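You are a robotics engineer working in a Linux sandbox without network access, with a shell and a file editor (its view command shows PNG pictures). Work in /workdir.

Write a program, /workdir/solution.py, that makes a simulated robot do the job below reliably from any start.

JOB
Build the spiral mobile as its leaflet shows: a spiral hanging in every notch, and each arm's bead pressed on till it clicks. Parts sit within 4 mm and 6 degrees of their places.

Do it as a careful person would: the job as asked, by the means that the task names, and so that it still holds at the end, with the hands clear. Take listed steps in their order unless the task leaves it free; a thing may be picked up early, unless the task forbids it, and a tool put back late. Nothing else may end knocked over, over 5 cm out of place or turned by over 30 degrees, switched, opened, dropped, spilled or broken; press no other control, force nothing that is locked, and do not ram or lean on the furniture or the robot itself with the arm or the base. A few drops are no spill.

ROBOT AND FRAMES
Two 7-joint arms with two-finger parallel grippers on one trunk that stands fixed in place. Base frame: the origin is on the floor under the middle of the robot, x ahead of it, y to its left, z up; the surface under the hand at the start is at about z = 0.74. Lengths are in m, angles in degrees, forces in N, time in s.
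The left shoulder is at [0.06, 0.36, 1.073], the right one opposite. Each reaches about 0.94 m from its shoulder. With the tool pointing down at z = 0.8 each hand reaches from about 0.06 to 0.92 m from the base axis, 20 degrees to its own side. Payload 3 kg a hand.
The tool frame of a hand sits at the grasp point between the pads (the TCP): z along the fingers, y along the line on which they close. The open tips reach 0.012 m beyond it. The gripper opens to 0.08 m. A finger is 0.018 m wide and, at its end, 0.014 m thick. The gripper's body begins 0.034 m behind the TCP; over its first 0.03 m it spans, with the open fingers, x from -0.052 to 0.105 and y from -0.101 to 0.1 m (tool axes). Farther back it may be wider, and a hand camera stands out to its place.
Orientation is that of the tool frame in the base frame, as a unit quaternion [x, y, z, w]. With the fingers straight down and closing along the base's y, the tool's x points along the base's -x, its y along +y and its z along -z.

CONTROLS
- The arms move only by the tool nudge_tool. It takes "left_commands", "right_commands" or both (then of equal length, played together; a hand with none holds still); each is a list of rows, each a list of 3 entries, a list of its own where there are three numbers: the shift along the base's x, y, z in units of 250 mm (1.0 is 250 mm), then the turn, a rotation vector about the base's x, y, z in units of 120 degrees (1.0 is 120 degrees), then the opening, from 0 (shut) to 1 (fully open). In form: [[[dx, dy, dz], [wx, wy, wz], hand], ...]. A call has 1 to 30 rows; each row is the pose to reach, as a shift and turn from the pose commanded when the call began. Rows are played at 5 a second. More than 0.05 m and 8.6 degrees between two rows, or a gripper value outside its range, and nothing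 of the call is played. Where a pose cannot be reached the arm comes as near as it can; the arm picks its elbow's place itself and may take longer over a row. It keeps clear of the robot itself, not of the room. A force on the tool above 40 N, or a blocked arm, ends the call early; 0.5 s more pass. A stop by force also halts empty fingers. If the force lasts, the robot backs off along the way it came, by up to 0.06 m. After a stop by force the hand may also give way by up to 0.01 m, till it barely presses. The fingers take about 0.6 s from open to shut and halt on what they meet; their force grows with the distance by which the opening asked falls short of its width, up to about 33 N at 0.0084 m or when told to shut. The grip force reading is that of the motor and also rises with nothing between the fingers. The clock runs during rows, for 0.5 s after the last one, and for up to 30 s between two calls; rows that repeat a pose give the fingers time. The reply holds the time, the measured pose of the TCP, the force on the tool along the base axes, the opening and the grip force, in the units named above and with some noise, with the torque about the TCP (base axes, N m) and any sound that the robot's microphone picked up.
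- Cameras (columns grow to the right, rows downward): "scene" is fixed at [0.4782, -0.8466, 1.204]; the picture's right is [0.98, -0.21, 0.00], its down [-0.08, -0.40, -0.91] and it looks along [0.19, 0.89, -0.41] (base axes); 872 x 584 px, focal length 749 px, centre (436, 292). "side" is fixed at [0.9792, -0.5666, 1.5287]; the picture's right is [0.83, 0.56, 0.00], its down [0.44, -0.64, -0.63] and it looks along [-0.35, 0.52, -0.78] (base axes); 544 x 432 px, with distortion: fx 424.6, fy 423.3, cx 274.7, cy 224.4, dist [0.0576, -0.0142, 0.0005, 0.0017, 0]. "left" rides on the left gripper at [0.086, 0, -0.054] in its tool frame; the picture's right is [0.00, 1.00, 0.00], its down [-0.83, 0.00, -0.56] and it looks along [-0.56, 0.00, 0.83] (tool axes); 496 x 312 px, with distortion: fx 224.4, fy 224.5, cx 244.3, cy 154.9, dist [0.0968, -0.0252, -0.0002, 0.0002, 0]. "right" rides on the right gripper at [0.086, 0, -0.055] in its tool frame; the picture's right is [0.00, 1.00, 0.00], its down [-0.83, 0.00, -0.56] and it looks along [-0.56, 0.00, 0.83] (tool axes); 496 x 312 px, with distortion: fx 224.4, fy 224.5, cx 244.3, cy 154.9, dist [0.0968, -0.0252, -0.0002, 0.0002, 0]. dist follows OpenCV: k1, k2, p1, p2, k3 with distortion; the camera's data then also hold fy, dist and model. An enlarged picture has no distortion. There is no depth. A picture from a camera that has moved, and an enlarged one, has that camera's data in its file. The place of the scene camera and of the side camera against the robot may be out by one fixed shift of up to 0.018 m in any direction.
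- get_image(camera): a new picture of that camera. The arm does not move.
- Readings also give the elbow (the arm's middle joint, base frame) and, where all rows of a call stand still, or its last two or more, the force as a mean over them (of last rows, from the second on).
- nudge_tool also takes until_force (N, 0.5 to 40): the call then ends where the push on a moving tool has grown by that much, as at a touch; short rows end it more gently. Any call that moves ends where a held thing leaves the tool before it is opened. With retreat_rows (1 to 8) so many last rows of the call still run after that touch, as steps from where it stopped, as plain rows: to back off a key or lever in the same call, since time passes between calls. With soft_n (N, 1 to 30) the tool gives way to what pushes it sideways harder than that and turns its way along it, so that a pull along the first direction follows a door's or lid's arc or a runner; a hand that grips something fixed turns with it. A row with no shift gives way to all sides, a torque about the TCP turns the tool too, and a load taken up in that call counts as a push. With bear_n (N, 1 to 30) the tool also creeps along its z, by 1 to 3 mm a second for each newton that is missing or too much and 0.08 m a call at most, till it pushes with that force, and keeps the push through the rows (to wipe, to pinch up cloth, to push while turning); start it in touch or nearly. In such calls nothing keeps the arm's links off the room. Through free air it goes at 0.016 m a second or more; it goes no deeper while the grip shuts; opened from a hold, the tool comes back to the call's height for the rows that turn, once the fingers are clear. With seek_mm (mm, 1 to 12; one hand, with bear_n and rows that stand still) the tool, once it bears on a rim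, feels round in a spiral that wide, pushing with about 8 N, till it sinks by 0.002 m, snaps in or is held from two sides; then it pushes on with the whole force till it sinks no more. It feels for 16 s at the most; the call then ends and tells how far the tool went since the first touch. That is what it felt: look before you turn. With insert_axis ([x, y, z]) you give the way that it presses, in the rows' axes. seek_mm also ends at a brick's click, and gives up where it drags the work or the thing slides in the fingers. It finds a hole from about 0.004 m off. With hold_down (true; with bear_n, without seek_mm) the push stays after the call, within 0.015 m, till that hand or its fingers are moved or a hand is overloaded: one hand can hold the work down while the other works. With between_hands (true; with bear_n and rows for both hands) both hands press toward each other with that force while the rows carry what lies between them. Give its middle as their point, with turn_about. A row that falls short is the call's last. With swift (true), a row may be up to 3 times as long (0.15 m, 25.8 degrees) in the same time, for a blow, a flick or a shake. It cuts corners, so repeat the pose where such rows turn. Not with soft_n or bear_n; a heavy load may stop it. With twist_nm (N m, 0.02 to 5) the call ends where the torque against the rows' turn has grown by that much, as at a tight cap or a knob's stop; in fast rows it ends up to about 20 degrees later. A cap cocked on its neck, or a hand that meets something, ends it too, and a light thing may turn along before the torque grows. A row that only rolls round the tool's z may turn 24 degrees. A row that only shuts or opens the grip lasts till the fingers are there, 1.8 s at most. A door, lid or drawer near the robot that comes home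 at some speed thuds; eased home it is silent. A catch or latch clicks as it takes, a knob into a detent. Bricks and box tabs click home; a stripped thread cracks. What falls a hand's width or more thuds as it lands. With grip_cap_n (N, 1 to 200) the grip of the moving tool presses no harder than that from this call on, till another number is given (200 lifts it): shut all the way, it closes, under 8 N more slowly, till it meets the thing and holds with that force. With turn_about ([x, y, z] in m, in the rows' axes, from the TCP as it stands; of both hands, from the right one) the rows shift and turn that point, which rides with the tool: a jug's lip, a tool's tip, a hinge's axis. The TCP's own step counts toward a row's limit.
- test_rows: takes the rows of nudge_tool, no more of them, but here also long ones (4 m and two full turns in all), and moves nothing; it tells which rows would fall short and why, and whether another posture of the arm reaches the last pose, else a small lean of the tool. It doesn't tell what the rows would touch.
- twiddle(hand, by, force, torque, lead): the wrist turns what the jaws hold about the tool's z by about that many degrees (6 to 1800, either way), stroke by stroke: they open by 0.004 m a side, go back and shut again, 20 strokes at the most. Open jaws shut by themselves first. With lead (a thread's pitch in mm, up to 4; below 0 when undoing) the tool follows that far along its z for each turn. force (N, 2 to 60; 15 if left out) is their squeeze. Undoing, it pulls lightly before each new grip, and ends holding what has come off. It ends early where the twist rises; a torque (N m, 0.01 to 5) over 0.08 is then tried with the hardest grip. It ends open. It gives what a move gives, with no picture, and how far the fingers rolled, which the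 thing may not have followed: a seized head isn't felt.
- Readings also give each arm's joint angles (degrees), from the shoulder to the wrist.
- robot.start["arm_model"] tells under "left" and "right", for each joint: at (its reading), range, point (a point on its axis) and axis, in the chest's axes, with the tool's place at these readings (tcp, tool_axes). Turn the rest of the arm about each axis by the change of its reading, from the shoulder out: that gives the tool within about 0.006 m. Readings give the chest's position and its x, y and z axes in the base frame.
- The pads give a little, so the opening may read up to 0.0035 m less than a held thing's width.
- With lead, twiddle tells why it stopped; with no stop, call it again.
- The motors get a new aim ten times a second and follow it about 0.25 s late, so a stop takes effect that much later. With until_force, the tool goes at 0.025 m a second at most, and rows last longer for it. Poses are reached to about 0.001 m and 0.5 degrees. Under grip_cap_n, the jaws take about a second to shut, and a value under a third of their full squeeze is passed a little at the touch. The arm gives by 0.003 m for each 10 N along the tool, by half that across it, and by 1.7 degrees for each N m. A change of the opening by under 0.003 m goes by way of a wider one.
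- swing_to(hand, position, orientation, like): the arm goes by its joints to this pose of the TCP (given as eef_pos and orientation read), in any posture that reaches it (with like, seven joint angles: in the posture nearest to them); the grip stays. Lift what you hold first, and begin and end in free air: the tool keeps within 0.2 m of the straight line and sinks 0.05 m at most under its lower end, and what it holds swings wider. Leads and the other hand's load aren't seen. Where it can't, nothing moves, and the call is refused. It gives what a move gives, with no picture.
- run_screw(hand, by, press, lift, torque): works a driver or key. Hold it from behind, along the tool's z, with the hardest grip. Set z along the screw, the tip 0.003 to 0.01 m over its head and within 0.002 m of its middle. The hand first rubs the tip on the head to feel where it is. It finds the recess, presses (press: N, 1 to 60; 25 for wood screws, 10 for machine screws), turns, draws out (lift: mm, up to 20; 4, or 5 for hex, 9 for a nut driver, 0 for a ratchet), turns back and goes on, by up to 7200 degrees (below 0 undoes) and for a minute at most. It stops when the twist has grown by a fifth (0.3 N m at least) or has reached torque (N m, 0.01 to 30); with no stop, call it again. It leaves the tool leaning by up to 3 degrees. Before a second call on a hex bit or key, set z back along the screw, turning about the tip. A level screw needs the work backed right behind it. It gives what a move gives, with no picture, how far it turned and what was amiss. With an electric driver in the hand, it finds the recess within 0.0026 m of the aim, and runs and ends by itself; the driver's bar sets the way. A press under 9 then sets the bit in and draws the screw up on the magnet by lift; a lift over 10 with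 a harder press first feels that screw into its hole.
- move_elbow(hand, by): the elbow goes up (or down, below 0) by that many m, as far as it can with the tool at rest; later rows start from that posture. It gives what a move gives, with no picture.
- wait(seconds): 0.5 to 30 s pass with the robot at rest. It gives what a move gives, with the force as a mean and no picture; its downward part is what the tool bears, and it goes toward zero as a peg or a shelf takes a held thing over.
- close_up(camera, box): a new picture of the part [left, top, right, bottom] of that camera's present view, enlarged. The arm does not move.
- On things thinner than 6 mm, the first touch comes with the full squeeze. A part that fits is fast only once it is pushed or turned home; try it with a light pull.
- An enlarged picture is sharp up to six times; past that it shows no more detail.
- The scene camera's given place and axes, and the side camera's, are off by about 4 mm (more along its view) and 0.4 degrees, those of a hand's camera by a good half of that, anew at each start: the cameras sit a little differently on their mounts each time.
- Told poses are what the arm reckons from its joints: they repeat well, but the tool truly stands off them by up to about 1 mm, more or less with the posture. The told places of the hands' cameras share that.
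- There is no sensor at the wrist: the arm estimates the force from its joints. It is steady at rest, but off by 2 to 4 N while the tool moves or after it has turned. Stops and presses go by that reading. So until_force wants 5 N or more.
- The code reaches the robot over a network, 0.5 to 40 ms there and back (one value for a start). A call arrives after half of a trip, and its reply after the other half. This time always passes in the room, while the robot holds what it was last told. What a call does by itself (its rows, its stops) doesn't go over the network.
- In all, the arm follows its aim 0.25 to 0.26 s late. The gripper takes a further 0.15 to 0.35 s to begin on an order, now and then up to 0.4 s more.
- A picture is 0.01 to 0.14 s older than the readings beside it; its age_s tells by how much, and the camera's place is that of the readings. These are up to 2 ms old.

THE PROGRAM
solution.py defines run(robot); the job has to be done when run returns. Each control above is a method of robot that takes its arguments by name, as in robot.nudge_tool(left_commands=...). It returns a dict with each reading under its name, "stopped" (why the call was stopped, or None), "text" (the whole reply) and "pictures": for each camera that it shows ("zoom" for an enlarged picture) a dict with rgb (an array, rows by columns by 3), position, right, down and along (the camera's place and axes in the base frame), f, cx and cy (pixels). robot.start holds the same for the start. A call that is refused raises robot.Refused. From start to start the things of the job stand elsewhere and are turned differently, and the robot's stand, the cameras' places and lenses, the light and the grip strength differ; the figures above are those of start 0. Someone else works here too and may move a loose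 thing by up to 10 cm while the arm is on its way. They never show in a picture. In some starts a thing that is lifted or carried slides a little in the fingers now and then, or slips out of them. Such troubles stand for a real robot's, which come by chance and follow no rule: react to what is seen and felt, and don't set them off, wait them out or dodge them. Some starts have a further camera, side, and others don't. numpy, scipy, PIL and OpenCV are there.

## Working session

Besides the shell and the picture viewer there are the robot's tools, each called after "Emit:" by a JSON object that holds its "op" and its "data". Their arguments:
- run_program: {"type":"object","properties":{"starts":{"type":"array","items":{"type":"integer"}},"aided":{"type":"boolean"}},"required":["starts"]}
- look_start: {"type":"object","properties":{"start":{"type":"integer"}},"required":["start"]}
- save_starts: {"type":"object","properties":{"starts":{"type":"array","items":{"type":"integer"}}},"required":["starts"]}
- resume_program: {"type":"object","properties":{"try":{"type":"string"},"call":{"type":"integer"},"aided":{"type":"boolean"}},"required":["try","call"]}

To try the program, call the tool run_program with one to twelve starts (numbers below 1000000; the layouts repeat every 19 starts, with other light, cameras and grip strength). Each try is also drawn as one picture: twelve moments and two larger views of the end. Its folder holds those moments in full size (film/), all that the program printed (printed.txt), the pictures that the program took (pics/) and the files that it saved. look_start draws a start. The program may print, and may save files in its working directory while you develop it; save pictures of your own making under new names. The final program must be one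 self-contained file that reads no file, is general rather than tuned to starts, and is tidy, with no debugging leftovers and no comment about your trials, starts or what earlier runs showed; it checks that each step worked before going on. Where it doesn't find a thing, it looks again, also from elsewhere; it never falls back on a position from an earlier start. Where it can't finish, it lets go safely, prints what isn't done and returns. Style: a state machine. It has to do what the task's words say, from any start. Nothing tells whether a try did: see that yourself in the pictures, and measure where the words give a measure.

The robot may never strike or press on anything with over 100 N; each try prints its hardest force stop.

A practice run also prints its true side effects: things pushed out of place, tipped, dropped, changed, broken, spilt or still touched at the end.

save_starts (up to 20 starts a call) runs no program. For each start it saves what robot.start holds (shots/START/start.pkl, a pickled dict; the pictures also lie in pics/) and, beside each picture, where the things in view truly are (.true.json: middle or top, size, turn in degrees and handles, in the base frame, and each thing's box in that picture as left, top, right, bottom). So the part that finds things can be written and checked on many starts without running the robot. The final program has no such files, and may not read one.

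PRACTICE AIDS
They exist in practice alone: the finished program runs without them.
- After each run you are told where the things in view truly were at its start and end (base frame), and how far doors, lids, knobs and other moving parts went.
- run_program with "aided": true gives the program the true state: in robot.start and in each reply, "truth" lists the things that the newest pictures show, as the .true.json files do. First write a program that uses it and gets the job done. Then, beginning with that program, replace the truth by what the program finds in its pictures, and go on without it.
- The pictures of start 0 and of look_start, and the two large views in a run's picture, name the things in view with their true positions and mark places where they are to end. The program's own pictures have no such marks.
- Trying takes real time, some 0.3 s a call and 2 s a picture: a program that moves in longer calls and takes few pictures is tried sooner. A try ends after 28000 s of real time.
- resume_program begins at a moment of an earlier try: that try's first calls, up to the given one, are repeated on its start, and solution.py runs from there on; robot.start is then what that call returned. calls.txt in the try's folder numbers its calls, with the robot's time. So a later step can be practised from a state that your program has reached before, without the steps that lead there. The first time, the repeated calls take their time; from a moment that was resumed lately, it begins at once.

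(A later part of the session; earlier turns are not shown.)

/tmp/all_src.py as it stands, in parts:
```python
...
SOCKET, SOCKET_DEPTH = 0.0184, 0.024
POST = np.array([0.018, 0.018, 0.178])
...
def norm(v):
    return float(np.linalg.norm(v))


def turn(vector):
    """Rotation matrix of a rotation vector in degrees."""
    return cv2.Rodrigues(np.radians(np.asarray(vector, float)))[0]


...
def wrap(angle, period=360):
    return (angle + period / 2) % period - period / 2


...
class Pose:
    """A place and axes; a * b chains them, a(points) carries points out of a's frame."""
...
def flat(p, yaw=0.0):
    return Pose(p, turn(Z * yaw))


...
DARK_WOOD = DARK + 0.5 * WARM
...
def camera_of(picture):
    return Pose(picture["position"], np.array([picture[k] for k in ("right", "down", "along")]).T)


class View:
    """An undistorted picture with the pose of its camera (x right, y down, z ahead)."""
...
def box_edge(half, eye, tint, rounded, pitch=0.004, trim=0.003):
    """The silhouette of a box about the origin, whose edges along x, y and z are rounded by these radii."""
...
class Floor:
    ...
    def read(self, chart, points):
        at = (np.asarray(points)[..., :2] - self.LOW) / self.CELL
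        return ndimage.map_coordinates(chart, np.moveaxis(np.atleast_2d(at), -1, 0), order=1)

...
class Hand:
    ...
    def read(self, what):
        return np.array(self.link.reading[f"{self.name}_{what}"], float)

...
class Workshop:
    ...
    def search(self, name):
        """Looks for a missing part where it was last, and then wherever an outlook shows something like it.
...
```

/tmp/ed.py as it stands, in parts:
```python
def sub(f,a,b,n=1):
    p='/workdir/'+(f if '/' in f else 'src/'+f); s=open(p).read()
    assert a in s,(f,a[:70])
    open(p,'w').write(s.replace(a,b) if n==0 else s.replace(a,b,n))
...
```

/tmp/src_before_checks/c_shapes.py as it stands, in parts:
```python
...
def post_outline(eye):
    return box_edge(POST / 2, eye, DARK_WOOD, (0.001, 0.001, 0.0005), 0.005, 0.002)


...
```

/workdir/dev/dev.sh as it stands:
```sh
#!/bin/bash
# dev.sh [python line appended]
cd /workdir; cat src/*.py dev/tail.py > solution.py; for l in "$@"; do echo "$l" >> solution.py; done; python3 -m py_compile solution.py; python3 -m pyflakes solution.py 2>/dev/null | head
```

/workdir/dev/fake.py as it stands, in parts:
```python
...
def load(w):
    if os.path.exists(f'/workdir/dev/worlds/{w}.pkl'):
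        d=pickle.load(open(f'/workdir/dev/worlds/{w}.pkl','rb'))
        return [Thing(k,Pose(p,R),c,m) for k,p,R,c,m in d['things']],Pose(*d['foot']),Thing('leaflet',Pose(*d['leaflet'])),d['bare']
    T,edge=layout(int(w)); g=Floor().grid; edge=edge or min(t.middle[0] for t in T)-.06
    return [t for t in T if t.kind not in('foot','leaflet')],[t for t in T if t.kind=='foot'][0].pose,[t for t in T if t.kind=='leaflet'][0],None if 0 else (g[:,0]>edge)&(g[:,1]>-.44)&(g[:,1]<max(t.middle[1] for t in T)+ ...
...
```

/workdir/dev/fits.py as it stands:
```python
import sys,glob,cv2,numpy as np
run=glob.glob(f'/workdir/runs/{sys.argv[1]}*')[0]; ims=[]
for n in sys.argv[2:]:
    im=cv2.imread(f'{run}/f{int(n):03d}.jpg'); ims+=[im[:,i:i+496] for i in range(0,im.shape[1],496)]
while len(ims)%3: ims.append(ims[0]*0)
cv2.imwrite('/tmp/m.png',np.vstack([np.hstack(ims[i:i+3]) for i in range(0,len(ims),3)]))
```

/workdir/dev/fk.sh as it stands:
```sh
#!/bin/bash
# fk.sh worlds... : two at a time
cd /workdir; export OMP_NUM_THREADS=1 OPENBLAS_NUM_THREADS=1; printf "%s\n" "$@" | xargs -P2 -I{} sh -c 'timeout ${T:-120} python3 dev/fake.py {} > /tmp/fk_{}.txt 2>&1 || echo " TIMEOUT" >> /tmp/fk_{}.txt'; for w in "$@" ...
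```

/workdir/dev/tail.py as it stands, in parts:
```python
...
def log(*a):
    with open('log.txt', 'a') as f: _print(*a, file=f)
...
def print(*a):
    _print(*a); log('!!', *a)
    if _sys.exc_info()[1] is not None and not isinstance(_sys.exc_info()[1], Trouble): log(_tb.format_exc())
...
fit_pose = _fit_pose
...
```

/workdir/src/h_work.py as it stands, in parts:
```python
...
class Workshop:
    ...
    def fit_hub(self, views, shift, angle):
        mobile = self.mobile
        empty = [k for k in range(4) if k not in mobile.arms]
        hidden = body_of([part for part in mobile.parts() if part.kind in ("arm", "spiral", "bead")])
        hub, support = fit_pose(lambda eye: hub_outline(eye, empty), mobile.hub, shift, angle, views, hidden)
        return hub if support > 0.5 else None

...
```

View /tmp/m.png

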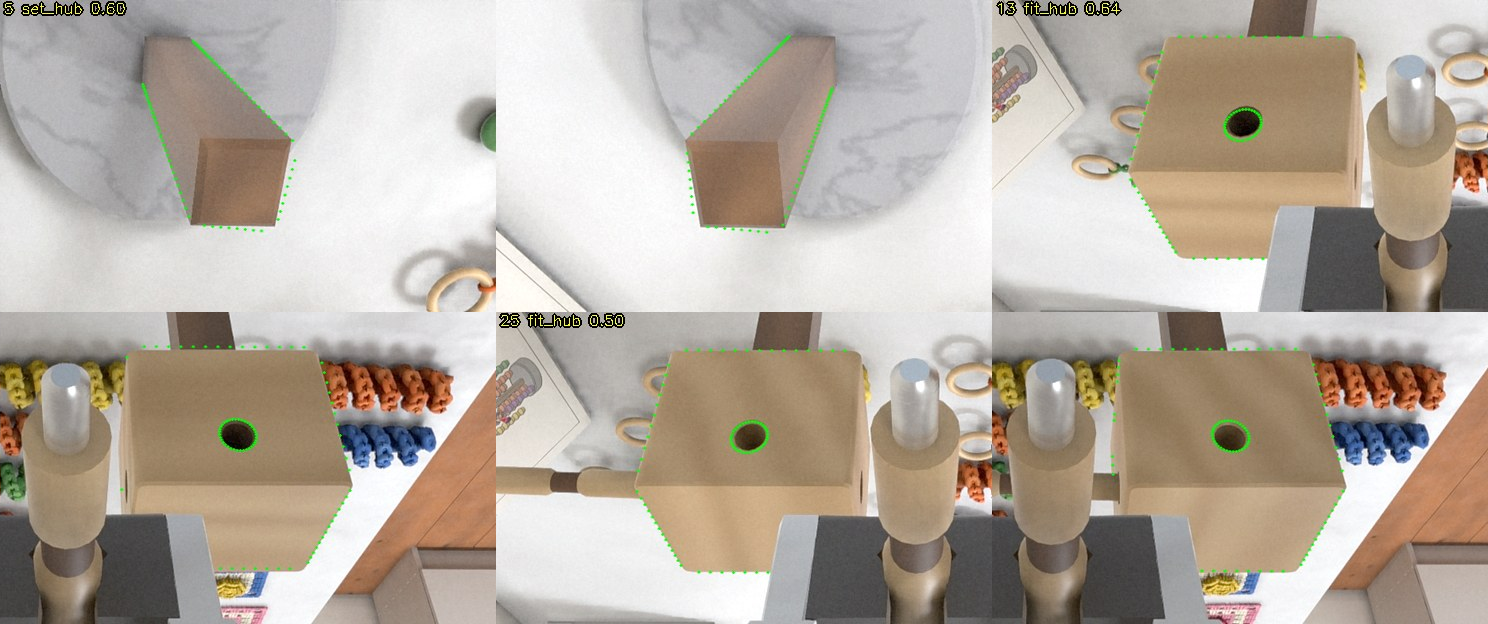

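```bash
cd /workdir; sed -n '/^def edge(/,$p' src/b_fit.py | grep -v '^$' | cut -c1-170; sed -n 1,48p src/c_shapes.py | grep -v '^$' | cut -c1-170; ls runs/*/k*.pkl 2>/dev/null | cut -d/ -f2 | uniq -c
```

```text
def edge(points, along, inward, tint, seen=True):
    """Outline points as rows: place, direction, way to the inside, what marks the inside, whether seen."""
    rows = np.empty((len(points), 16))
    rows[:, :3], rows[:, 3:6], rows[:, 6:9], rows[:, 9:15], rows[:, 15] = points, along, inward, np.resize(tint, 6), seen
    return rows
def spaced(a, b, count):
    return np.asarray(a, float) + np.outer((np.arange(count) + 0.5) / count, np.subtract(b, a))
def line_edge(a, b, inward, tint, count, seen=True):
    return edge(spaced(a, b, count), unit(np.subtract(b, a)), inward, tint, seen)
def circle(centre, u, v, radius, angles):
    """Points of a circle in the plane of u and v, with their tangents and outward directions."""
    c, s = np.cos(np.radians(angles))[:, None], np.sin(np.radians(angles))[:, None]
    return centre + radius * (c * u + s * v), c * v - s * u, c * u + s * v
def tube_edge(points, along, radius, eye, tint):
    side = unit(np.cross(along, points - eye))
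    return np.vstack([edge(points + s * radius * side, along, -s * side, tint) for s in (1, -1)])
def box_edge(half, eye, tint, rounded, pitch=0.004, trim=0.003):
    """The silhouette of a box about the origin, whose edges along x, y and z are rounded by these radii."""
    rows = []
    for k in range(3):
        i, j = (k + 1) % 3, (k + 2) % 3
        for a in (1, -1):
            for b in (1, -1):
                mid, end = np.zeros(3), np.eye(3)[k] * (half[k] - trim)
                mid[i], mid[j] = a * (half[i] - rounded[k]), b * (half[j] - rounded[k])
                out = unit(np.cross(end, eye - mid))
                out *= np.sign(out @ mid)
                seen = (a * eye[i] > half[i]) != (b * eye[j] > half[j])
                mid += out * rounded[k]
                rows.append(line_edge(mid - end, mid + end, -out, tint, max(8, int(2 * half[k] / pitch)), seen))
    return np.vstack(rows)
def placed(outline, pose, pivot):
    """Turns the outline of a part in its own frame into one that rides on a six-number step of the pivot."""
    riding = pivot.inverse() * pose
    def moved(x, view):
        at = pivot.stepped(x) * riding
        rows = outline(at.inverse()(view.pose.p))
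        rows[:, :3], rows[:, 3:6], rows[:, 6:9] = at(rows[:, :3]), rows[:, 3:6] @ at.R.T, rows[:, 6:9] @ at.R.T
        return rows
    return moved
def probe(outline, x, sigma, view, hidden):
    """Pixels and inward normals of the seen outline, and how each unknown moves it along them."""
    rows = outline(x, view)
    keep = (rows[:, 15] > 0) & view.shows(rows[:, :3])
    keep &= ~screened(rows[:, :3], view.pose.p, view.screens if hidden is None else np.vstack([view.screens, hidden]))
    rows = rows[keep]
    pixels = view.project(rows[:, :3])
    along = unit(view.project(rows[:, :3] + 1e-4 * rows[:, 3:6]) - pixels)
    normal = along[:, ::-1] * [1, -1]
    normal *= np.sign(np.sum(normal * (view.project(rows[:, :3] + 1e-4 * rows[:, 6:9]) - pixels), 1))[:, None]
    slope = np.zeros((len(rows), len(x)))
    for k in np.flatnonzero(sigma):
        nudged = view.project(outline(x + np.eye(len(x))[k] * sigma[k] * 0.01, view)[keep, :3])
        slope[:, k] = np.sum((nudged - pixels) * normal, 1) * 100
    return pixels, normal, rows[:, 9:15].reshape(-1, 2, 3), slope
def edge_profiles(view, pixels, normal, tint, width):
    """How strongly the inside's tint sets in at each step along the normals."""
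    steps = np.arange(-width - 1, width + 2)[None, :, None]
    along = normal[:, None, ::-1] * [1, -1]
    colour = sum(view.sample(pixels[:, None] + steps * normal[:, None] + k * along) for k in (-1.5, 0, 1.5)) / 3
    rise = (colour[:, 2:] - colour[:, :-2]) @ tint.transpose(0, 2, 1)
    return rise.max(2) / (colour.mean((1, 2))[:, None] + 10)
def coarse_step(strength, slope, offset, reach, random):
    """The step of the unknowns that lays most outline points on edges, by annealed sampling."""
    score = np.maximum(strength, 0)
    score = score / (score + 0.06)
    width, rows = score.shape[1] // 2, np.arange(len(score))
    typical = np.median(np.linalg.norm(slope, axis=1))
    elite, spread = np.zeros((1, slope.shape[1])), 1.3 * reach
    while True:
        blur = max(1.0, 0.22 * spread * typical)
        soft = ndimage.gaussian_filter1d(ndimage.maximum_filter1d(score, 2 * int(blur) + 1, axis=1), blur, axis=1)
        tries = elite[random.integers(len(elite), size=1500)] + spread * random.standard_normal((1500, slope.shape[1]))
        tries = np.vstack([tries, elite])
        at = np.clip(np.rint(tries @ slope.T).astype(int) + width, 0, 2 * width)
        merit = soft[rows, at].mean(1) - 0.004 * np.sum((tries + offset) ** 2, 1)
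        elite = tries[np.argsort(-merit)[:25]]
        if spread * typical < 1.0:
            return elite[0]
        spread *= 0.55
def fit(outline, sigma, views, hidden=None, search=(1.0, 0.25)):
    """Lays an outline on the edges in the views. Gives the unknowns and the share of points that found an edge."""
    sigma = np.asarray(sigma, float)
    z, support, random = np.zeros(len(sigma)), 0.0, np.random.default_rng(0)
    for reach in (*search, 0, 0, 0):
        probes = [(v, probe(outline, z * sigma, sigma, v, hidden)) for v in views]
        probes = [(v, p) for v, p in probes if len(p[0])]
        if sum(len(p[0]) for _, p in probes) < 12:
            return z * sigma, 0.0
        slope = np.vstack([p[3] for _, p in probes])
        width = int(np.clip(3 * reach * np.linalg.norm(slope, axis=1).max(), 4, 120))
        strength = np.vstack([edge_profiles(v, *p[:3], width) for v, p in probes])
        if reach:
            z += coarse_step(strength, slope, z, reach, random) * (sigma > 0)
            continue
        rows = np.arange(len(slope))
        peak = np.argmax((strength * np.exp(-np.arange(-width, width + 1) ** 2 / 32))[:, 1:-1], 1) + 1
        before, top, after = (strength[rows, peak + k] for k in (-1, 0, 1))
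        gap = peak - width + np.clip(0.5 * (before - after) / np.minimum(before - 2 * top + after, -1e-6), -1, 1)
        trust = np.clip(top / 0.05, 0, 1) ** 2 * (top >= np.maximum(before, after))
        step = np.zeros(len(z))
        for _ in range(6):
            weight = trust / (1 + (gap - slope @ step) ** 2) ** 2 / 4
            step = np.linalg.solve(slope.T * weight @ slope + np.eye(len(z)), slope.T @ (weight * gap) - z)
        z += step
        support = float(np.mean((trust > 0.3) & (np.abs(gap - slope @ step) < 1.5)))
    return z * sigma, support
def fit_pose(outline, guess, shift, angle, views, hidden=None, pivot=None):
    """The pose of a part, from a guess that is good to these shifts (m) and angles in its own or the pivot's axes."""
    pivot = pivot or guess
    sigma = np.r_[np.broadcast_to(shift, 3), np.broadcast_to(angle, 3)]
    x, support = fit(placed(outline, guess, pivot), sigma, views, hidden)
    return pivot.stepped(x) * pivot.inverse() * guess, support
# ---------------------------------------------------------------- outlines of the parts
# Each takes the camera's place in the part's own frame. The frames:
#   foot: at the socket's mouth, z up            post: in the middle, z along it
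#   hub: in the middle, z up                     arm: at the pin's tip, x to the blunt end
#   spiral: in the ring, x away from the coil    bead: in the middle, z away from its hole
#   leaflet: middle of its lower edge, x into the card's back, y along that edge
TINTS = {"orange": (0.9, -0.25, -0.65), "yellow": (0.55, 0.45, -1.0), "green": (-0.5, 1.0, -0.5),
         "blue": (-0.9, -0.1, 1.0), "purple": (0.3, -1.0, 0.7)}
CARD_HALF, CARD_HIGH, CARD_UP = 0.21, 0.315, np.array([0.5, 0.0, 0.866])
PAD_LINES = np.array([[[8.83, 9.79, -4.3], [8.73, 9.84, 7.2], [0, -1, 0]],
                      [[8.30, 8.40, -5.3], [-7.50, 8.37, -5.38], [0, -1, 0]],
                      [[-8.58, 1.50, -5.05], [-8.65, 7.50, -5.18], [1, 0, 0]],
                      [[7.44, 1.50, 11.27], [7.58, 8.00, 11.36], [-1, 0, -1]],
                      [[-8.97, 0.36, -4.3], [-8.97, 0.29, 0.7], [0, 1, 0]]]) / 1000
def pad_outline(x, view):
    """The edges of the dark finger pads, as a camera sees them that sits off its told place by x."""
    at = view.pose * Pose().stepped(x).inverse() * view.pose.inverse() * view.tool
    rows = []
    for mirror in ([1, 1, 1], [1, -1, 1]):
        for a, b, inward in PAD_LINES:
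            rows.append(line_edge(at((a + Y * 0.04) * mirror), at((b + Y * 0.04) * mirror),
                                  at.R @ unit(inward * mirror), DARK, 14))
    return np.vstack(rows)
def socket_outline(eye):
    half = SOCKET / 2
    sides = [(heading(a), heading(a + 90)) for a in (0, 90, 180, 270)]
    return np.vstack([line_edge(half * (d - 0.8 * t), half * (d + 0.8 * t), -d, DARK, 12) for d, t in sides])
def post_outline(eye):
    return box_edge(POST / 2, eye, DARK_WOOD, (0.001, 0.001, 0.0005), 0.005, 0.002)
def standing_post_outline(eye):
    rows = post_outline(eye)
    rows[rows[:, 2] < SOCKET_DEPTH + 0.002 - POST[2] / 2, 15] = False
    return rows
def hub_outline(eye, bores=range(4)):
    """The hub's silhouette and the mouths of its socket and of these empty bores."""
    socket = socket_outline(eye)
    socket[:, 2], socket[:, 15] = -HUB[2] / 2, unit(eye + Z * HUB[2] / 2)[2] < -0.25
```

```bash
cd /workdir; grep "fit .* set_hub\S* sup" runs/0*/log.txt | sed 's/runs.//; s/.log.txt: */ /; s/p=\[[^]]*\]//' | cut -c1-170; ls runs/037_start58/pics | sed -n 25,45p | tr '\n' ' '; cat runs/037_start58/pics/076_zoom.json 2>/dev/null| head -c 700; grep -n "class View" -A16 src/b_fit.py | cut -d- -f2- | cut -c1-150
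```

```text
020_start9 fit 8 set_hub sup=0.56  yaw=10.6 d=[-1.6 17.1 -0.2] r=[ 0.2 -0.4 -1.2] | true post err=[-0.2 -0.6 -0.2] yaw=-168.0 tilt=0
021_start3 fit 7 set_hub sup=0.62  yaw=5.8 d=[ 0.2  0.1 -0.3] r=[ 0.  -0.1 -2.1] | true post err=[-1.4 -0.3 -0.3] yaw=-170.0 tilt=0
021_start6 fit 10 set_hub sup=0.82  yaw=-8.3 d=[-0.8 -2.2 -0.5] r=[-0.6 -0.  -2.8] | true post err=[-0.9 -0.7 -0.5] yaw=172.0 tilt=0
021_start7 fit 9 set_hub sup=0.83  yaw=1.0 d=[ 0.1 -0.7 -0.5] r=[ 0.  -0.3  0.3] | true post err=[ 0.2 -0.1 -0.5] yaw=-179.0 tilt=0
025_start3 fit 8 set_hub sup=0.57  yaw=3.9 d=[ 1.4 -0.6 -0.3] r=[-0.1 -0.2 -4. ] | true post err=[-0.8 -0.3 -0.3] yaw=-170.0 tilt=0
025_start3 fit 10 set_hub sup=0.90  yaw=7.3 d=[-0.3  0.2 -0.8] r=[ 0.1 -0.   3.4] | true post err=[-1.2 -0.1 -1.1] yaw=-172.0 tilt=0
025_start6 fit 9 set_hub sup=0.76  yaw=81.1 d=[-2.4  0.1 -0.5] r=[-0.2  0.4  0. ] | true post err=[ 0.6 -1.9 -0.5] yaw=172.0 tilt=0
025_start7 fit 8 set_hub sup=0.71  yaw=-1.3 d=[ 0.9 -1.7 -0.3] r=[ 0.  -0.5 -0.3] | true post err=[ 0.3 -0.9 -0.3] yaw=89.0 tilt=0
025_start9 fit 8 set_hub sup=0.57  yaw=8.3 d=[-0.6 -0.9 -0.3] r=[ 0.3 -0.2 -3.2] | true post err=[-0.3 -0.4 -0.3] yaw=-168.0 tilt=0
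027_start12 fit 6 set_hub sup=0.66  yaw=11.4 d=[-1.4 -1.3 -0.3] r=[ 0.5  0.  -0.5] | true post err=[-1.7  0.1 -0.3] yaw=-167.0 tilt=0
027_start3 fit 10 set_hub sup=0.53  yaw=13.7 d=[ 1.2 -0.3 -0.3] r=[ 0.1 -0.1  4.1] | true post err=[-0.2  0.1 -0.3] yaw=-171.0 tilt=0
027_start6 fit 7 set_hub sup=0.80  yaw=-7.3 d=[-0.4 -1.2 -0.5] r=[-0.6 -0.  -2.2] | true post err=[-0.1 -0.5 -0.5] yaw=172.0 tilt=0
027_start9 fit 10 set_hub sup=0.71  yaw=11.9 d=[-0.  -1.7  0.2] r=[-0.1 -0.5  2. ] | true post err=[-0.4 -0.1  0.2] yaw=-167.0 tilt=0
031_start13 fit 10 set_hub sup=0.87  yaw=51.9 d=[ 0.6 -1.4 -0.6] r=[-0.3 -0.5 -1.9] | true post err=[ 0.8 -0.1 -0.6] yaw=141.0 tilt=0
031_start9 fit 8 set_hub sup=0.66  yaw=10.5 d=[ 0.1 -1.2 -0.5] r=[-0.2 -0.3  0.8] | true post err=[-0.6  0.  -0.5] yaw=-167.0 tilt=0
033_start22 fit 8 set_hub<_run0 sup=0.91  yaw=9.2 d=[-1.2 -0.6 -0.6] r=[0.3 0.2 0.1] | true post err=[-1.1  0.  -0.6] yaw=10.0 tilt=180
034_start24 fit 7 set_hub<_run0 sup=0.94  yaw=86.7 d=[-0.5  0.8 -0.3] r=[ 0.  -0.1  4.4] | true post err=[-1.1 -0.5 -0.3] yaw=178.0 tilt=0
037_start58 fit 5 set_hub sup=0.60  yaw=52.4 d=[-1.7 -0.8 -0.2] r=[-0.4  0.4 -5.9] 
037_start58 fit 7 set_hub sup=0.67  yaw=51.4 d=[-0.3 -0.4 -0.3] r=[ 0.1  0.  -0.9] 
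037_start61 fit 6 set_hub sup=0.57  yaw=-17.8 d=[ 2.3 -2.1 -0.1] r=[-0.2 -0.4  0.1] 
019_zoom.json 019_zoom.png 020_zoom.json 020_zoom.png 021_zoom.json 021_zoom.png 024_zoom.json 024_zoom.png 026_zoom.json 026_zoom.png 028_zoom.json 028_zoom.png 034_zoom.json 034_zoom.png 038_zoom.json 038_zoom.png 039_zoom.json 039_zoom.png 052_zoom.json 052_zoom.png 072_zoom.json {"position": [0.5307, -0.3524, 0.9361], "right": [0.017, 0.9999, -0.0016], "down": [0.8257, -0.0132, 0.564], "along": [0.5639, -0.011, -0.8258], "f": 232.8, "cx": 244.7, "cy": 154.6, "age_s": 0.077}14:class View:
    """An undistorted picture with the pose of its camera (x right, y down, z ahead)."""

    def __init__(self, picture, pose, white=np.ones(3), tool=None, opening=None):
        self.pose = pose
        self.f, self.centre = picture["f"], np.array([picture["cx"], picture["cy"]])
        self.rgb = (picture["rgb"] / white).astype(np.float32)
        self.smooth = cv2.GaussianBlur(self.rgb, (0, 0), 1.0)
        self.size = np.array(self.rgb.shape[1::-1])
        self.tool, self.covered = tool, np.zeros(self.rgb.shape[:2], np.uint8)
        self.screens = np.zeros((0, 4))
        if opening is not None:
            for side in (1, -1):
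                for finger in FINGER_BLOCKS:
                    pixels = np.clip(self.project(tool((finger + Y * opening / 2) * [1, side, 1])), -9000, 9000)
                    cv2.fillConvexPoly(self.covered, cv2.convexHull(pixels.astype(np.int32)), 1)
```

```bash
cd /workdir; cat > dev/tpostfit.py <<'E'
import sys,glob,re,json,os; exec(open('/workdir/dev/lib.py').read())
data=[]
for L in sorted(glob.glob('/workdir/runs/0*/log.txt')):
    lines=open(L).read().split('\n'); d=os.path.dirname(L)
    mounts=[[float(x) for x in re.findall(r'-?\d+\.\d*',l)] for l in lines if l.startswith('   mount')]
    zs=sorted(glob.glob(d+'/pics/*_zoom.json'),key=lambda f:int(os.path.basename(f).split('_')[0]))
    if len(mounts)<2: continue
    m=mounts[1]; mount=Pose(np.array(m[:3])/1000,turn(m[3:6])); white=np.array(m[6:9])
    for i,l in enumerate(lines):
        g=re.match(r'   fit \d+ set_hub\S* sup=(\S+) p=\[(.*?)\] yaw=(\S+) d=\[(.*?)\] r=\[(.*?)\](.*)',l)
        if not g: continue
        n=int(re.match(r'\[(\d+)\]',lines[i-1]).group(1))
        calls=[c for c in open(d+'/calls.txt') if re.match(r'\s*\d',c)]
        k=sum('close_up' in c for c in calls[:n+1])
        if len(zs)<k: continue
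        views=[]
        for f in zs[k-2:k]:
            j=json.load(open(f)); j['rgb']=cv2.imread(f[:-4]+'png')[...,::-1].astype('f4'); v=View(j,camera_of(j)*mount,white); views.append(v)
        p=np.array(g.group(2).split(),float); t=re.search(r'yaw=(\S+)',g.group(6)); e=re.search(r'err=\[(.*?)\]',g.group(6))
        if max(norm(v.pose.p-p) for v in views)>.3: continue
        data.append((d[14:],views,p,float(g.group(3)),t and float(t.group(1)),e and p-np.array(e.group(1).split(),float)/1000,float(g.group(5).split()[2])))
def trial(name,outline,sz=0.0006):
    out=[];errs=[];sups=[];pe=[]
    for d,views,p,yaw,ty,tp,r in data:
        guess=flat([*p[:2],.835],yaw-r); foot=flat([*p[:2],.77],yaw)
        pose,s=fit_pose(outline,guess,(0.004,0.004,sz),(2,2,5),views,None,foot); sups.append(s)
        if ty is not None: errs.append(wrap(pose.yaw-ty,90)); pe.append((pose.p-tp)*1000)
        else: out.append(round(pose.yaw,1))
    print(name,'yaw err',np.round(errs).astype(int),'sd %.2f'%np.std(errs),'sup min %.2f mean %.2f'%(min(sups),np.mean(sups)),out,'pos sd',np.std(pe,0).round(2),np.mean(pe,0).round(2),flush=True)
def mk(r,rl,pitch,ptop):
    def o(eye):
        a=box_edge(POST/2,eye,DARK_WOOD,(r,r,rl),pitch,0.002); b=box_edge(POST/2,eye,DARK_WOOD,(r,r,rl),ptop,0.002)
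        rows=np.vstack([a[np.abs(a[:,5])>.5],b[np.abs(b[:,5])<.5]])
        rows[rows[:, 2] < SOCKET_DEPTH + 0.002 - POST[2] / 2, 15] = False
        return rows
    return o
if __name__=='__main__':
    print(len(data)); trial('old',standing_post_outline)
    for a in ((.002,.0005,.005,.005),(.002,.0005,.008,.001),(.002,.0015,.008,.001),(.003,.0015,.008,.001),(.003,.0005,.008,.001),(.002,.0025,.008,.001)): trial(a,mk(*a))
    trial('sz',mk(.002,.0015,.008,.001),.0015)
E
python3 dev/tpostfit.py 2>&1 | sed 's/np.float64//g' | cut -c1-260
```

```text
20
old yaw err [ 0 -4  1  0  0 -1  0  0 -4 -3  0  1 -1  0 -1  0 -1] sd 1.51 sup min 0.59 mean 0.73 [61.8, 49.9, -16.9] pos sd [0.64 0.54 0.22] [-0.47 -0.38 -0.39]
(0.002, 0.0005, 0.005, 0.005) yaw err [-1 -1  0  0 -1  0  0  0 -1 -2  0  1 -1  0 -1  0 -1] sd 0.70 sup min 0.64 mean 0.78 [58.3, 51.7, -17.7] pos sd [0.62 0.51 0.27] [-0.53 -0.46 -0.25]
(0.002, 0.0005, 0.008, 0.001) yaw err [-1  0  0  0  0  0  0  0  0  0  0  0 -1  0 -1  0 -1] sd 0.30 sup min 0.71 mean 0.85 [57.3, 55.1, -22.9] pos sd [0.66 0.53 0.37] [-0.53 -0.51 -0.39]
(0.002, 0.0015, 0.008, 0.001) yaw err [ 0  0  0  0  0  0  0  0  0  0  1  0 -1  0 -1  0 -1] sd 0.33 sup min 0.55 mean 0.64 [57.2, 55.2, -23.0] pos sd [0.75 0.64 0.29] [-0.98 -0.68 -0.26]
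(0.003, 0.0015, 0.008, 0.001) yaw err [ 0  0  0  0 -1  0  0  0  0  0  0  0 -1  0 -1  0 -1] sd 0.29 sup min 0.54 mean 0.66 [57.2, 55.3, -23.1] pos sd [0.76 0.58 0.46] [-0.98 -0.72  0.28]
(0.003, 0.0005, 0.008, 0.001) yaw err [ 0  0  0  0  0  0  0  0  0  0  1  0 -1  0 -1  0 -1] sd 0.31 sup min 0.70 mean 0.88 [57.2, 55.2, -23.1] pos sd [0.66 0.53 0.45] [-0.51 -0.47  0.27]
(0.002, 0.0025, 0.008, 0.001) yaw err [ 0  0  0  0 -1  0  0  0 -1  0  1  0 -1  0 -1  0 -1] sd 0.35 sup min 0.47 mean 0.58 [57.2, 55.1, -23.1] pos sd [0.83 0.71 0.32] [-1.44 -1.02 -0.23]
sz yaw err [ 0  0  0  0 -1  0  0  0  0  0  0  0 -1  0 -1  0 -1] sd 0.32 sup min 0.53 mean 0.65 [57.2, 55.2, -23.1] pos sd [0.75 0.65 0.45] [-0.96 -0.66 -0.44]
```

```bash
cd /workdir; python3 - <<'E'
exec(open('dev/ed.py').read())
sub('src/b_fit.py','max(8, int(2 * half[k] / pitch))','max(8, int(2 * half[k] / np.resize(pitch, 3)[k]))')
sub('src/c_shapes.py','''def post_outline(eye):
    return box_edge(POST / 2, eye, DARK_WOOD, (0.001, 0.001, 0.0005), 0.005, 0.002)''','''def post_outline(eye, pitch=0.005):
    return box_edge(POST / 2, eye, DARK_WOOD, (0.0025, 0.0025, 0.0005), pitch, 0.002)''')
sub('src/c_shapes.py','    rows = post_outline(eye)\n','    rows = post_outline(eye, (0.001, 0.001, 0.008))\n')
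sub('src/h_work.py','return hub if support > 0.5 else None','return hub if support > 0.4 else None')
E
L=runs/037_start61/log.txt; grep -B22 -A14 "didn't sit right" $L | grep -v "swing_to<swing\|glide<" | sed 's/ q=\[[^]]*\]//' | cut -c1-170 | head -34; grep "^== \(relay\|search\|roll\|drag\|check\|put_back\)" $L runs/037_start58/log.txt | cut -d: -f2 | tr '\n' ';'; for L in runs/037_start{58,61}/log.txt; do grep "fit .* inspect<come" $L | awk '{printf "%s ",$4}'; echo; done
```

```text
[541] t=806 nudge l step<go<view_arm<come_to_arm p=[0.4988, 0.0704, 0.9183] F=[-1.2, -2.1, -1.7] o=0.0221  
[543] t=808 nudge l step<go<view_arm<come_to_arm p=[0.4987, -0.0478, 0.918] F=[0.4, -0.1, -1.3] o=0.0221  
   fit 86 view_arm<come_to_arm<hang<hang_inner sup=0.70 p=[0.543  0.0102 0.9291] yaw=1.2 d=[-0.7 -0.7  1. ] r=[ 0.  -0.   1.4] 
[545] t=809 nudge l step<go<come_to_arm<hang p=[0.4797, 0.0114, 0.9178] F=[-0.3, -1.2, -0.6] o=0.0221  
   fit 87 inspect<come_to_arm<hang<hang_inner sup=0.16 p=[0.4754 0.0096 0.9589] yaw=-158.3 d=[-3.7  1.9 -4.2] r=[7.2 4.7 1.7] 
   fit 88 inspect<come_to_arm<hang<hang_inner sup=0.17 p=[0.4828 0.0097 0.9539] yaw=-155.7 d=[-8.7  1.7  3.2] r=[0.1 3.9 2.1] 
== put_back ['left'] real=829
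[553] t=829 nudge l step<go<lay_down<put_back p=[0.803, 0.4302, 0.7538] F=[0.3, 0.0, 0.3] o=0.0221  
[554] t=830 nudge l grip<lay_down<put_back<inspect p=[0.8029, 0.4302, 0.7535] F=[0.6, 0.5, 0.8] o=0.0462  
[555] t=832 nudge l step<go<leaving<lay_down p=[0.8035, 0.4302, 0.864] F=[-1.1, -0.1, 0.3] o=0.0462  
   trouble in hang_inner the orange spiral didn't sit right in the fingers
!! Trouble with the inner spirals: the orange spiral didn't sit right in the fingers.
== search ['orange spiral'] real=849
[556] t=834 nudge l grip<examine<search<recover p=[0.8035, 0.4301, 0.864] F=[-0.2, 0.3, 0.0] o=0.0801  
   EXAM 89 orange spiral views=3: 
   EXAM 90 orange spiral views=3: [0.883 0.437 0.752] yaw=4 askew=0 roll=0
== relay ['yellow bead'] real=28;== put_back ['left'] real=829;== search ['orange spiral'] real=849;== relay ['orange spiral'] real=874;== search ['orange spiral'] real=896;== relay ['purple spiral'] real=1065;== relay ['blue bead'] real=1291;== check_arm [0] real=1661;== relay ['yellow bead'] real=1060;== relay ['blue bead'] real=1158;sup=0.90 sup=0.79 sup=0.80 sup=0.84 sup=0.82 sup=0.77 sup=0.83 sup=0.77 sup=0.90 sup=0.97 sup=0.92 sup=1.00 
sup=0.88 sup=0.85 sup=0.90 sup=0.16 sup=0.17 sup=0.83 sup=0.85 sup=0.85 sup=0.84 sup=0.93 sup=1.00 sup=0.97 sup=0.92 sup=0.94 
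```

```bash
cd /workdir; L=runs/037_start61/log.txt; grep -B75 "fit 86 " $L | sed -n '/== take/,$p' | sed 's/ q=\[[^]]*\]//' | cut -c1-150 | head -12; sed -n '/== check_arm/,$p' $L | grep -v "swing_to<swing\|glide<" | grep "==\|fit \| press<\|ring" | sed 's/ q=\[[^]]*\]//' | cut -c1-170;  grep -B7 "== check_arm" $L | grep "fit " | cut -c1-150; grep "fit .* finish" runs/037_start58/log.txt | cut -c1-150; python3 dev/fits.py 037_start61 87 $(grep -B75 "fit 86 " $L | grep "fit .* close_in" | awk '{print $2}') 89
```

```text
== take ['left', 'orange spiral', True] real=786
[522] t=769 swing r swing_to<swing<cross_to<travel p=[0.632, -0.2706, 1.0913] F=[-0.4, -1.0, -1.3] o=0.0795  
[523] t=771 swing r swing_to<swing<cross_to<travel p=[0.46, -0.4707, 1.0995] F=[0.2, 0.9, -2.7] o=0.0795  
[524] t=772 nudge l grip<take<fetch<hang p=[0.46, 0.47, 1.0998] F=[-1.0, 0.5, 9.4] o=0.0801  
[525] t=775 swing l swing_to<swing<cross_to<travel p=[0.6599, 0.4639, 1.0275] F=[-1.0, 0.6, 2.9] o=0.0801  
[526] t=778 swing l swing_to<swing<cross_to<travel p=[0.8021, 0.4275, 0.8636] F=[-0.2, 2.2, 1.4] o=0.0801  
   fit 85 close_in<take<fetch<hang sup=0.89 p=[0.8477 0.4333 0.7538] yaw=3.6 d=[ 0.3 -0.5 -0.2] r=[ 0.2 -0.8 -0. ] 
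[529] t=779 nudge l grip<take<fetch<hang p=[0.8019, 0.4277, 0.8636] F=[0.3, 3.0, 0.4] o=0.0459  
[530] t=780 nudge l step<go<take<fetch p=[0.8025, 0.4305, 0.8133] F=[0.3, 1.5, 1.1] o=0.0459  
[531] t=783 nudge l step<go<take<fetch p=[0.803, 0.4303, 0.7535] F=[-0.7, -1.0, 0.7] o=0.0459  
[532] t=785 nudge l grip<take<fetch<hang p=[0.8031, 0.4303, 0.7535] F=[-0.9, -0.8, 0.8] o=0.0221  
[533] t=787 nudge l step<go<leaving<take p=[0.8029, 0.4305, 0.8041] F=[-0.8, -0.3, -0.4] o=0.0221  
== check_arm [0] real=1661
== turn_to [180] real=1661
   fit 160 fit_hub<view_hub<grip_hub<turn_to sup=0.91 p=[0.6742 0.0108 0.9261] yaw=-90.3 d=[ 1.5 -0.  -0. ] r=[-0.2  0.1 -0. ] 
   fit 161 fit_hub<view_hub<turn_to<holding_hub sup=0.97 p=[0.6743 0.0107 0.926 ] yaw=179.6 d=[ 0.2 -0.3  0. ] r=[ 0.1 -0.2  0.5] 
   fit 162 fit_hub<view_hub<grip_hub<holding_hub sup=0.91 p=[0.6758 0.0109 0.9261] yaw=179.6 d=[-1.6 -0.2  0.1] r=[-0.2 -0.3  0. ] 
   fit 163 view_arm<come_to_arm<check_arm sup=0.72 p=[0.5457 0.008  0.9296] yaw=2.1 d=[ 2.2 -3.3  0.7] r=[0.  0.1 2.5] 
== true_arm [0, True] real=1697
   fit 164 view_arm<true_arm<check_arm sup=0.76 p=[0.5458 0.0082 0.9296] yaw=2.1 d=[ 2.3 -3.2  0.8] r=[0.  0.2 2.5] 
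   fit 165 true_arm<check_arm sup=0.91 p=[0.5473 0.0083 0.9295] yaw=179.5 d=[-0.2  0.   0.5] r=[0. 0. 0.] 
   fit 166 view_arm<true_arm<check_arm sup=0.63 p=[0.5451 0.0083 0.9294] yaw=2.1 d=[ 1.6 -3.   0.6] r=[0.  0.3 2.6] 
   fit 167 true_arm<check_arm sup=0.82 p=[0.5473 0.0082 0.9293] yaw=179.4 d=[-0.1 -0.2 -0.1] r=[0. 0. 0.] 
== find_ring ['outer', 'green'] real=1717
   ring off -0.6/2
== finish [None] real=1719
== turn_to [-90] real=1719
   fit 168 fit_hub<view_hub<grip_hub<turn_to sup=1.00 p=[0.6743 0.0105 0.926 ] yaw=179.5 d=[ 0.1 -0.1 -0. ] r=[ 0.1 -0.1 -0.1] 
   fit 169 fit_hub<view_hub<turn_to<finish sup=0.97 p=[0.6746 0.0103 0.926 ] yaw=-90.0 d=[0.1 0.2 0. ] r=[-0.1  0.1 -0.9] 
   fit 170 fit_hub<view_hub<finish sup=0.96 p=[0.6752 0.0122 0.9262] yaw=-89.9 d=[-1.8  0.5  0.2] r=[ 0.1 -0.   0. ] 
   fit 171 finish sup=0.93 p=[0.8015 0.0134 0.9291] yaw=-2.8 d=[-0.1 -1.1 -2.6] r=[0. 0. 0.] 
   fit 172 finish sup=1.00 p=[0.6734 0.1396 0.9293] yaw=89.9 d=[-0.  -1.6 -1.4] r=[0. 0. 0.] 
   fit 173 finish sup=0.80 p=[0.5467 0.0084 0.929 ] yaw=-177.1 d=[-0.1 -3.6 -0.4] r=[0. 0. 0.] 
== let_go [] real=1741
   fit 155 fit_hub<view_hub<finish sup=1.00 p=[0.6742 0.0123 0.9261] yaw=-90.3 d=[-1.9 -0.2  0.1] r=[0.1 0.  0.2] 
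   fit 156 finish sup=0.00 p=[ 0.6736 -0.1166  0.9288] yaw=-92.6 d=[0. 0. 0.] r=[0. 0. 0.] 
   fit 157 finish sup=0.93 p=[0.8012 0.013  0.9292] yaw=-1.4 d=[-0.  -1.2 -1.9] r=[0. 0. 0.] 
   fit 158 finish sup=1.00 p=[0.6737 0.1397 0.9291] yaw=92.2 d=[-0.  -1.1 -1.5] r=[0. 0. 0.] 
   fit 159 finish sup=0.83 p=[0.5463 0.0093 0.9287] yaw=-179.2 d=[-0.1 -3.6 -1. ] r=[0. 0. 0.] 
   fit 139 finish sup=0.98 p=[ 0.6936 -0.2539  0.9291] yaw=-92.2 d=[-0.1 -1.9 -1.9] r=[0. 0. 0.] 
   fit 140 finish sup=0.85 p=[ 0.8174 -0.1225  0.929 ] yaw=4.5 d=[-0.  -3.1 -1.9] r=[0. 0. 0.] 
   fit 141 finish sup=1.00 p=[0.6861 0.0003 0.9284] yaw=93.0 d=[-0.  -3.  -1.6] r=[0. 0. 0.] 
   fit 142 finish sup=0.76 p=[ 0.5634 -0.1281  0.9285] yaw=177.0 d=[-0.1  0.1 -1.9] r=[0. 0. 0.] 
```

View /tmp/m.png

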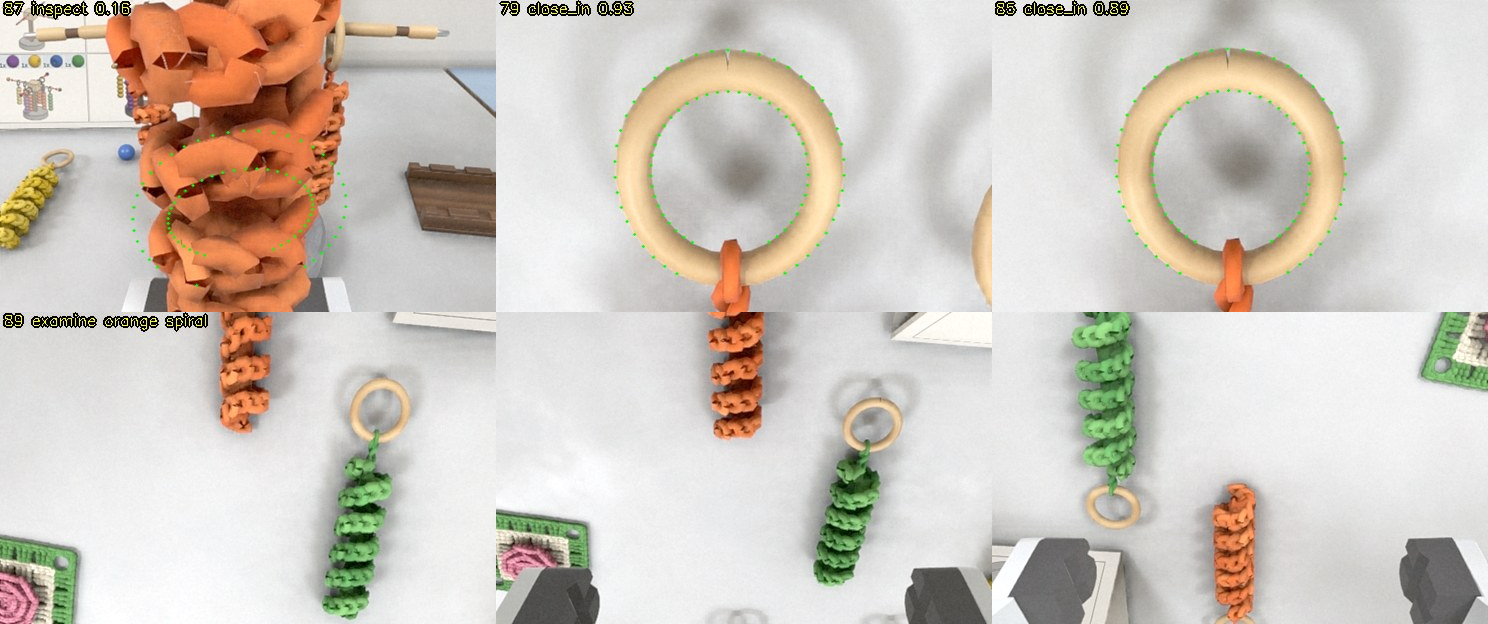

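```bash
cd /workdir; python3 - <<'E'
import pickle,numpy as np
from scipy.spatial.transform import Rotation
d=pickle.load(open('dev/worlds/2_59.pkl','rb')); d['foot']=(d['foot'][0],Rotation.from_euler('z',30,degrees=True).as_matrix()); pickle.dump(d,open('dev/worlds/2_59.pkl','wb'))
d=pickle.load(open('dev/worlds/0_57.pkl','rb')); d['foot']=(d['foot'][0],Rotation.from_euler('z',5.8,degrees=True).as_matrix()); pickle.dump(d,open('dev/worlds/0_57.pkl','wb'))
E
T=400 C=700 dev/fk.sh 2_59 0_57; dev/dev.sh
```

```text
== 2_59 OK   P=[ 0.72 -0.04] t=1249 carry=530 cpu=92 turns=13 relays=grb,blb,pop,ors,yeb drops=
   ! limit 0 glide<cross_to<travel<travel
== 0_57 OK   P=[ 0.74 -0.1 ] t=1143 carry=465 cpu=53 turns=13 relays=yeb,pub drops=
```

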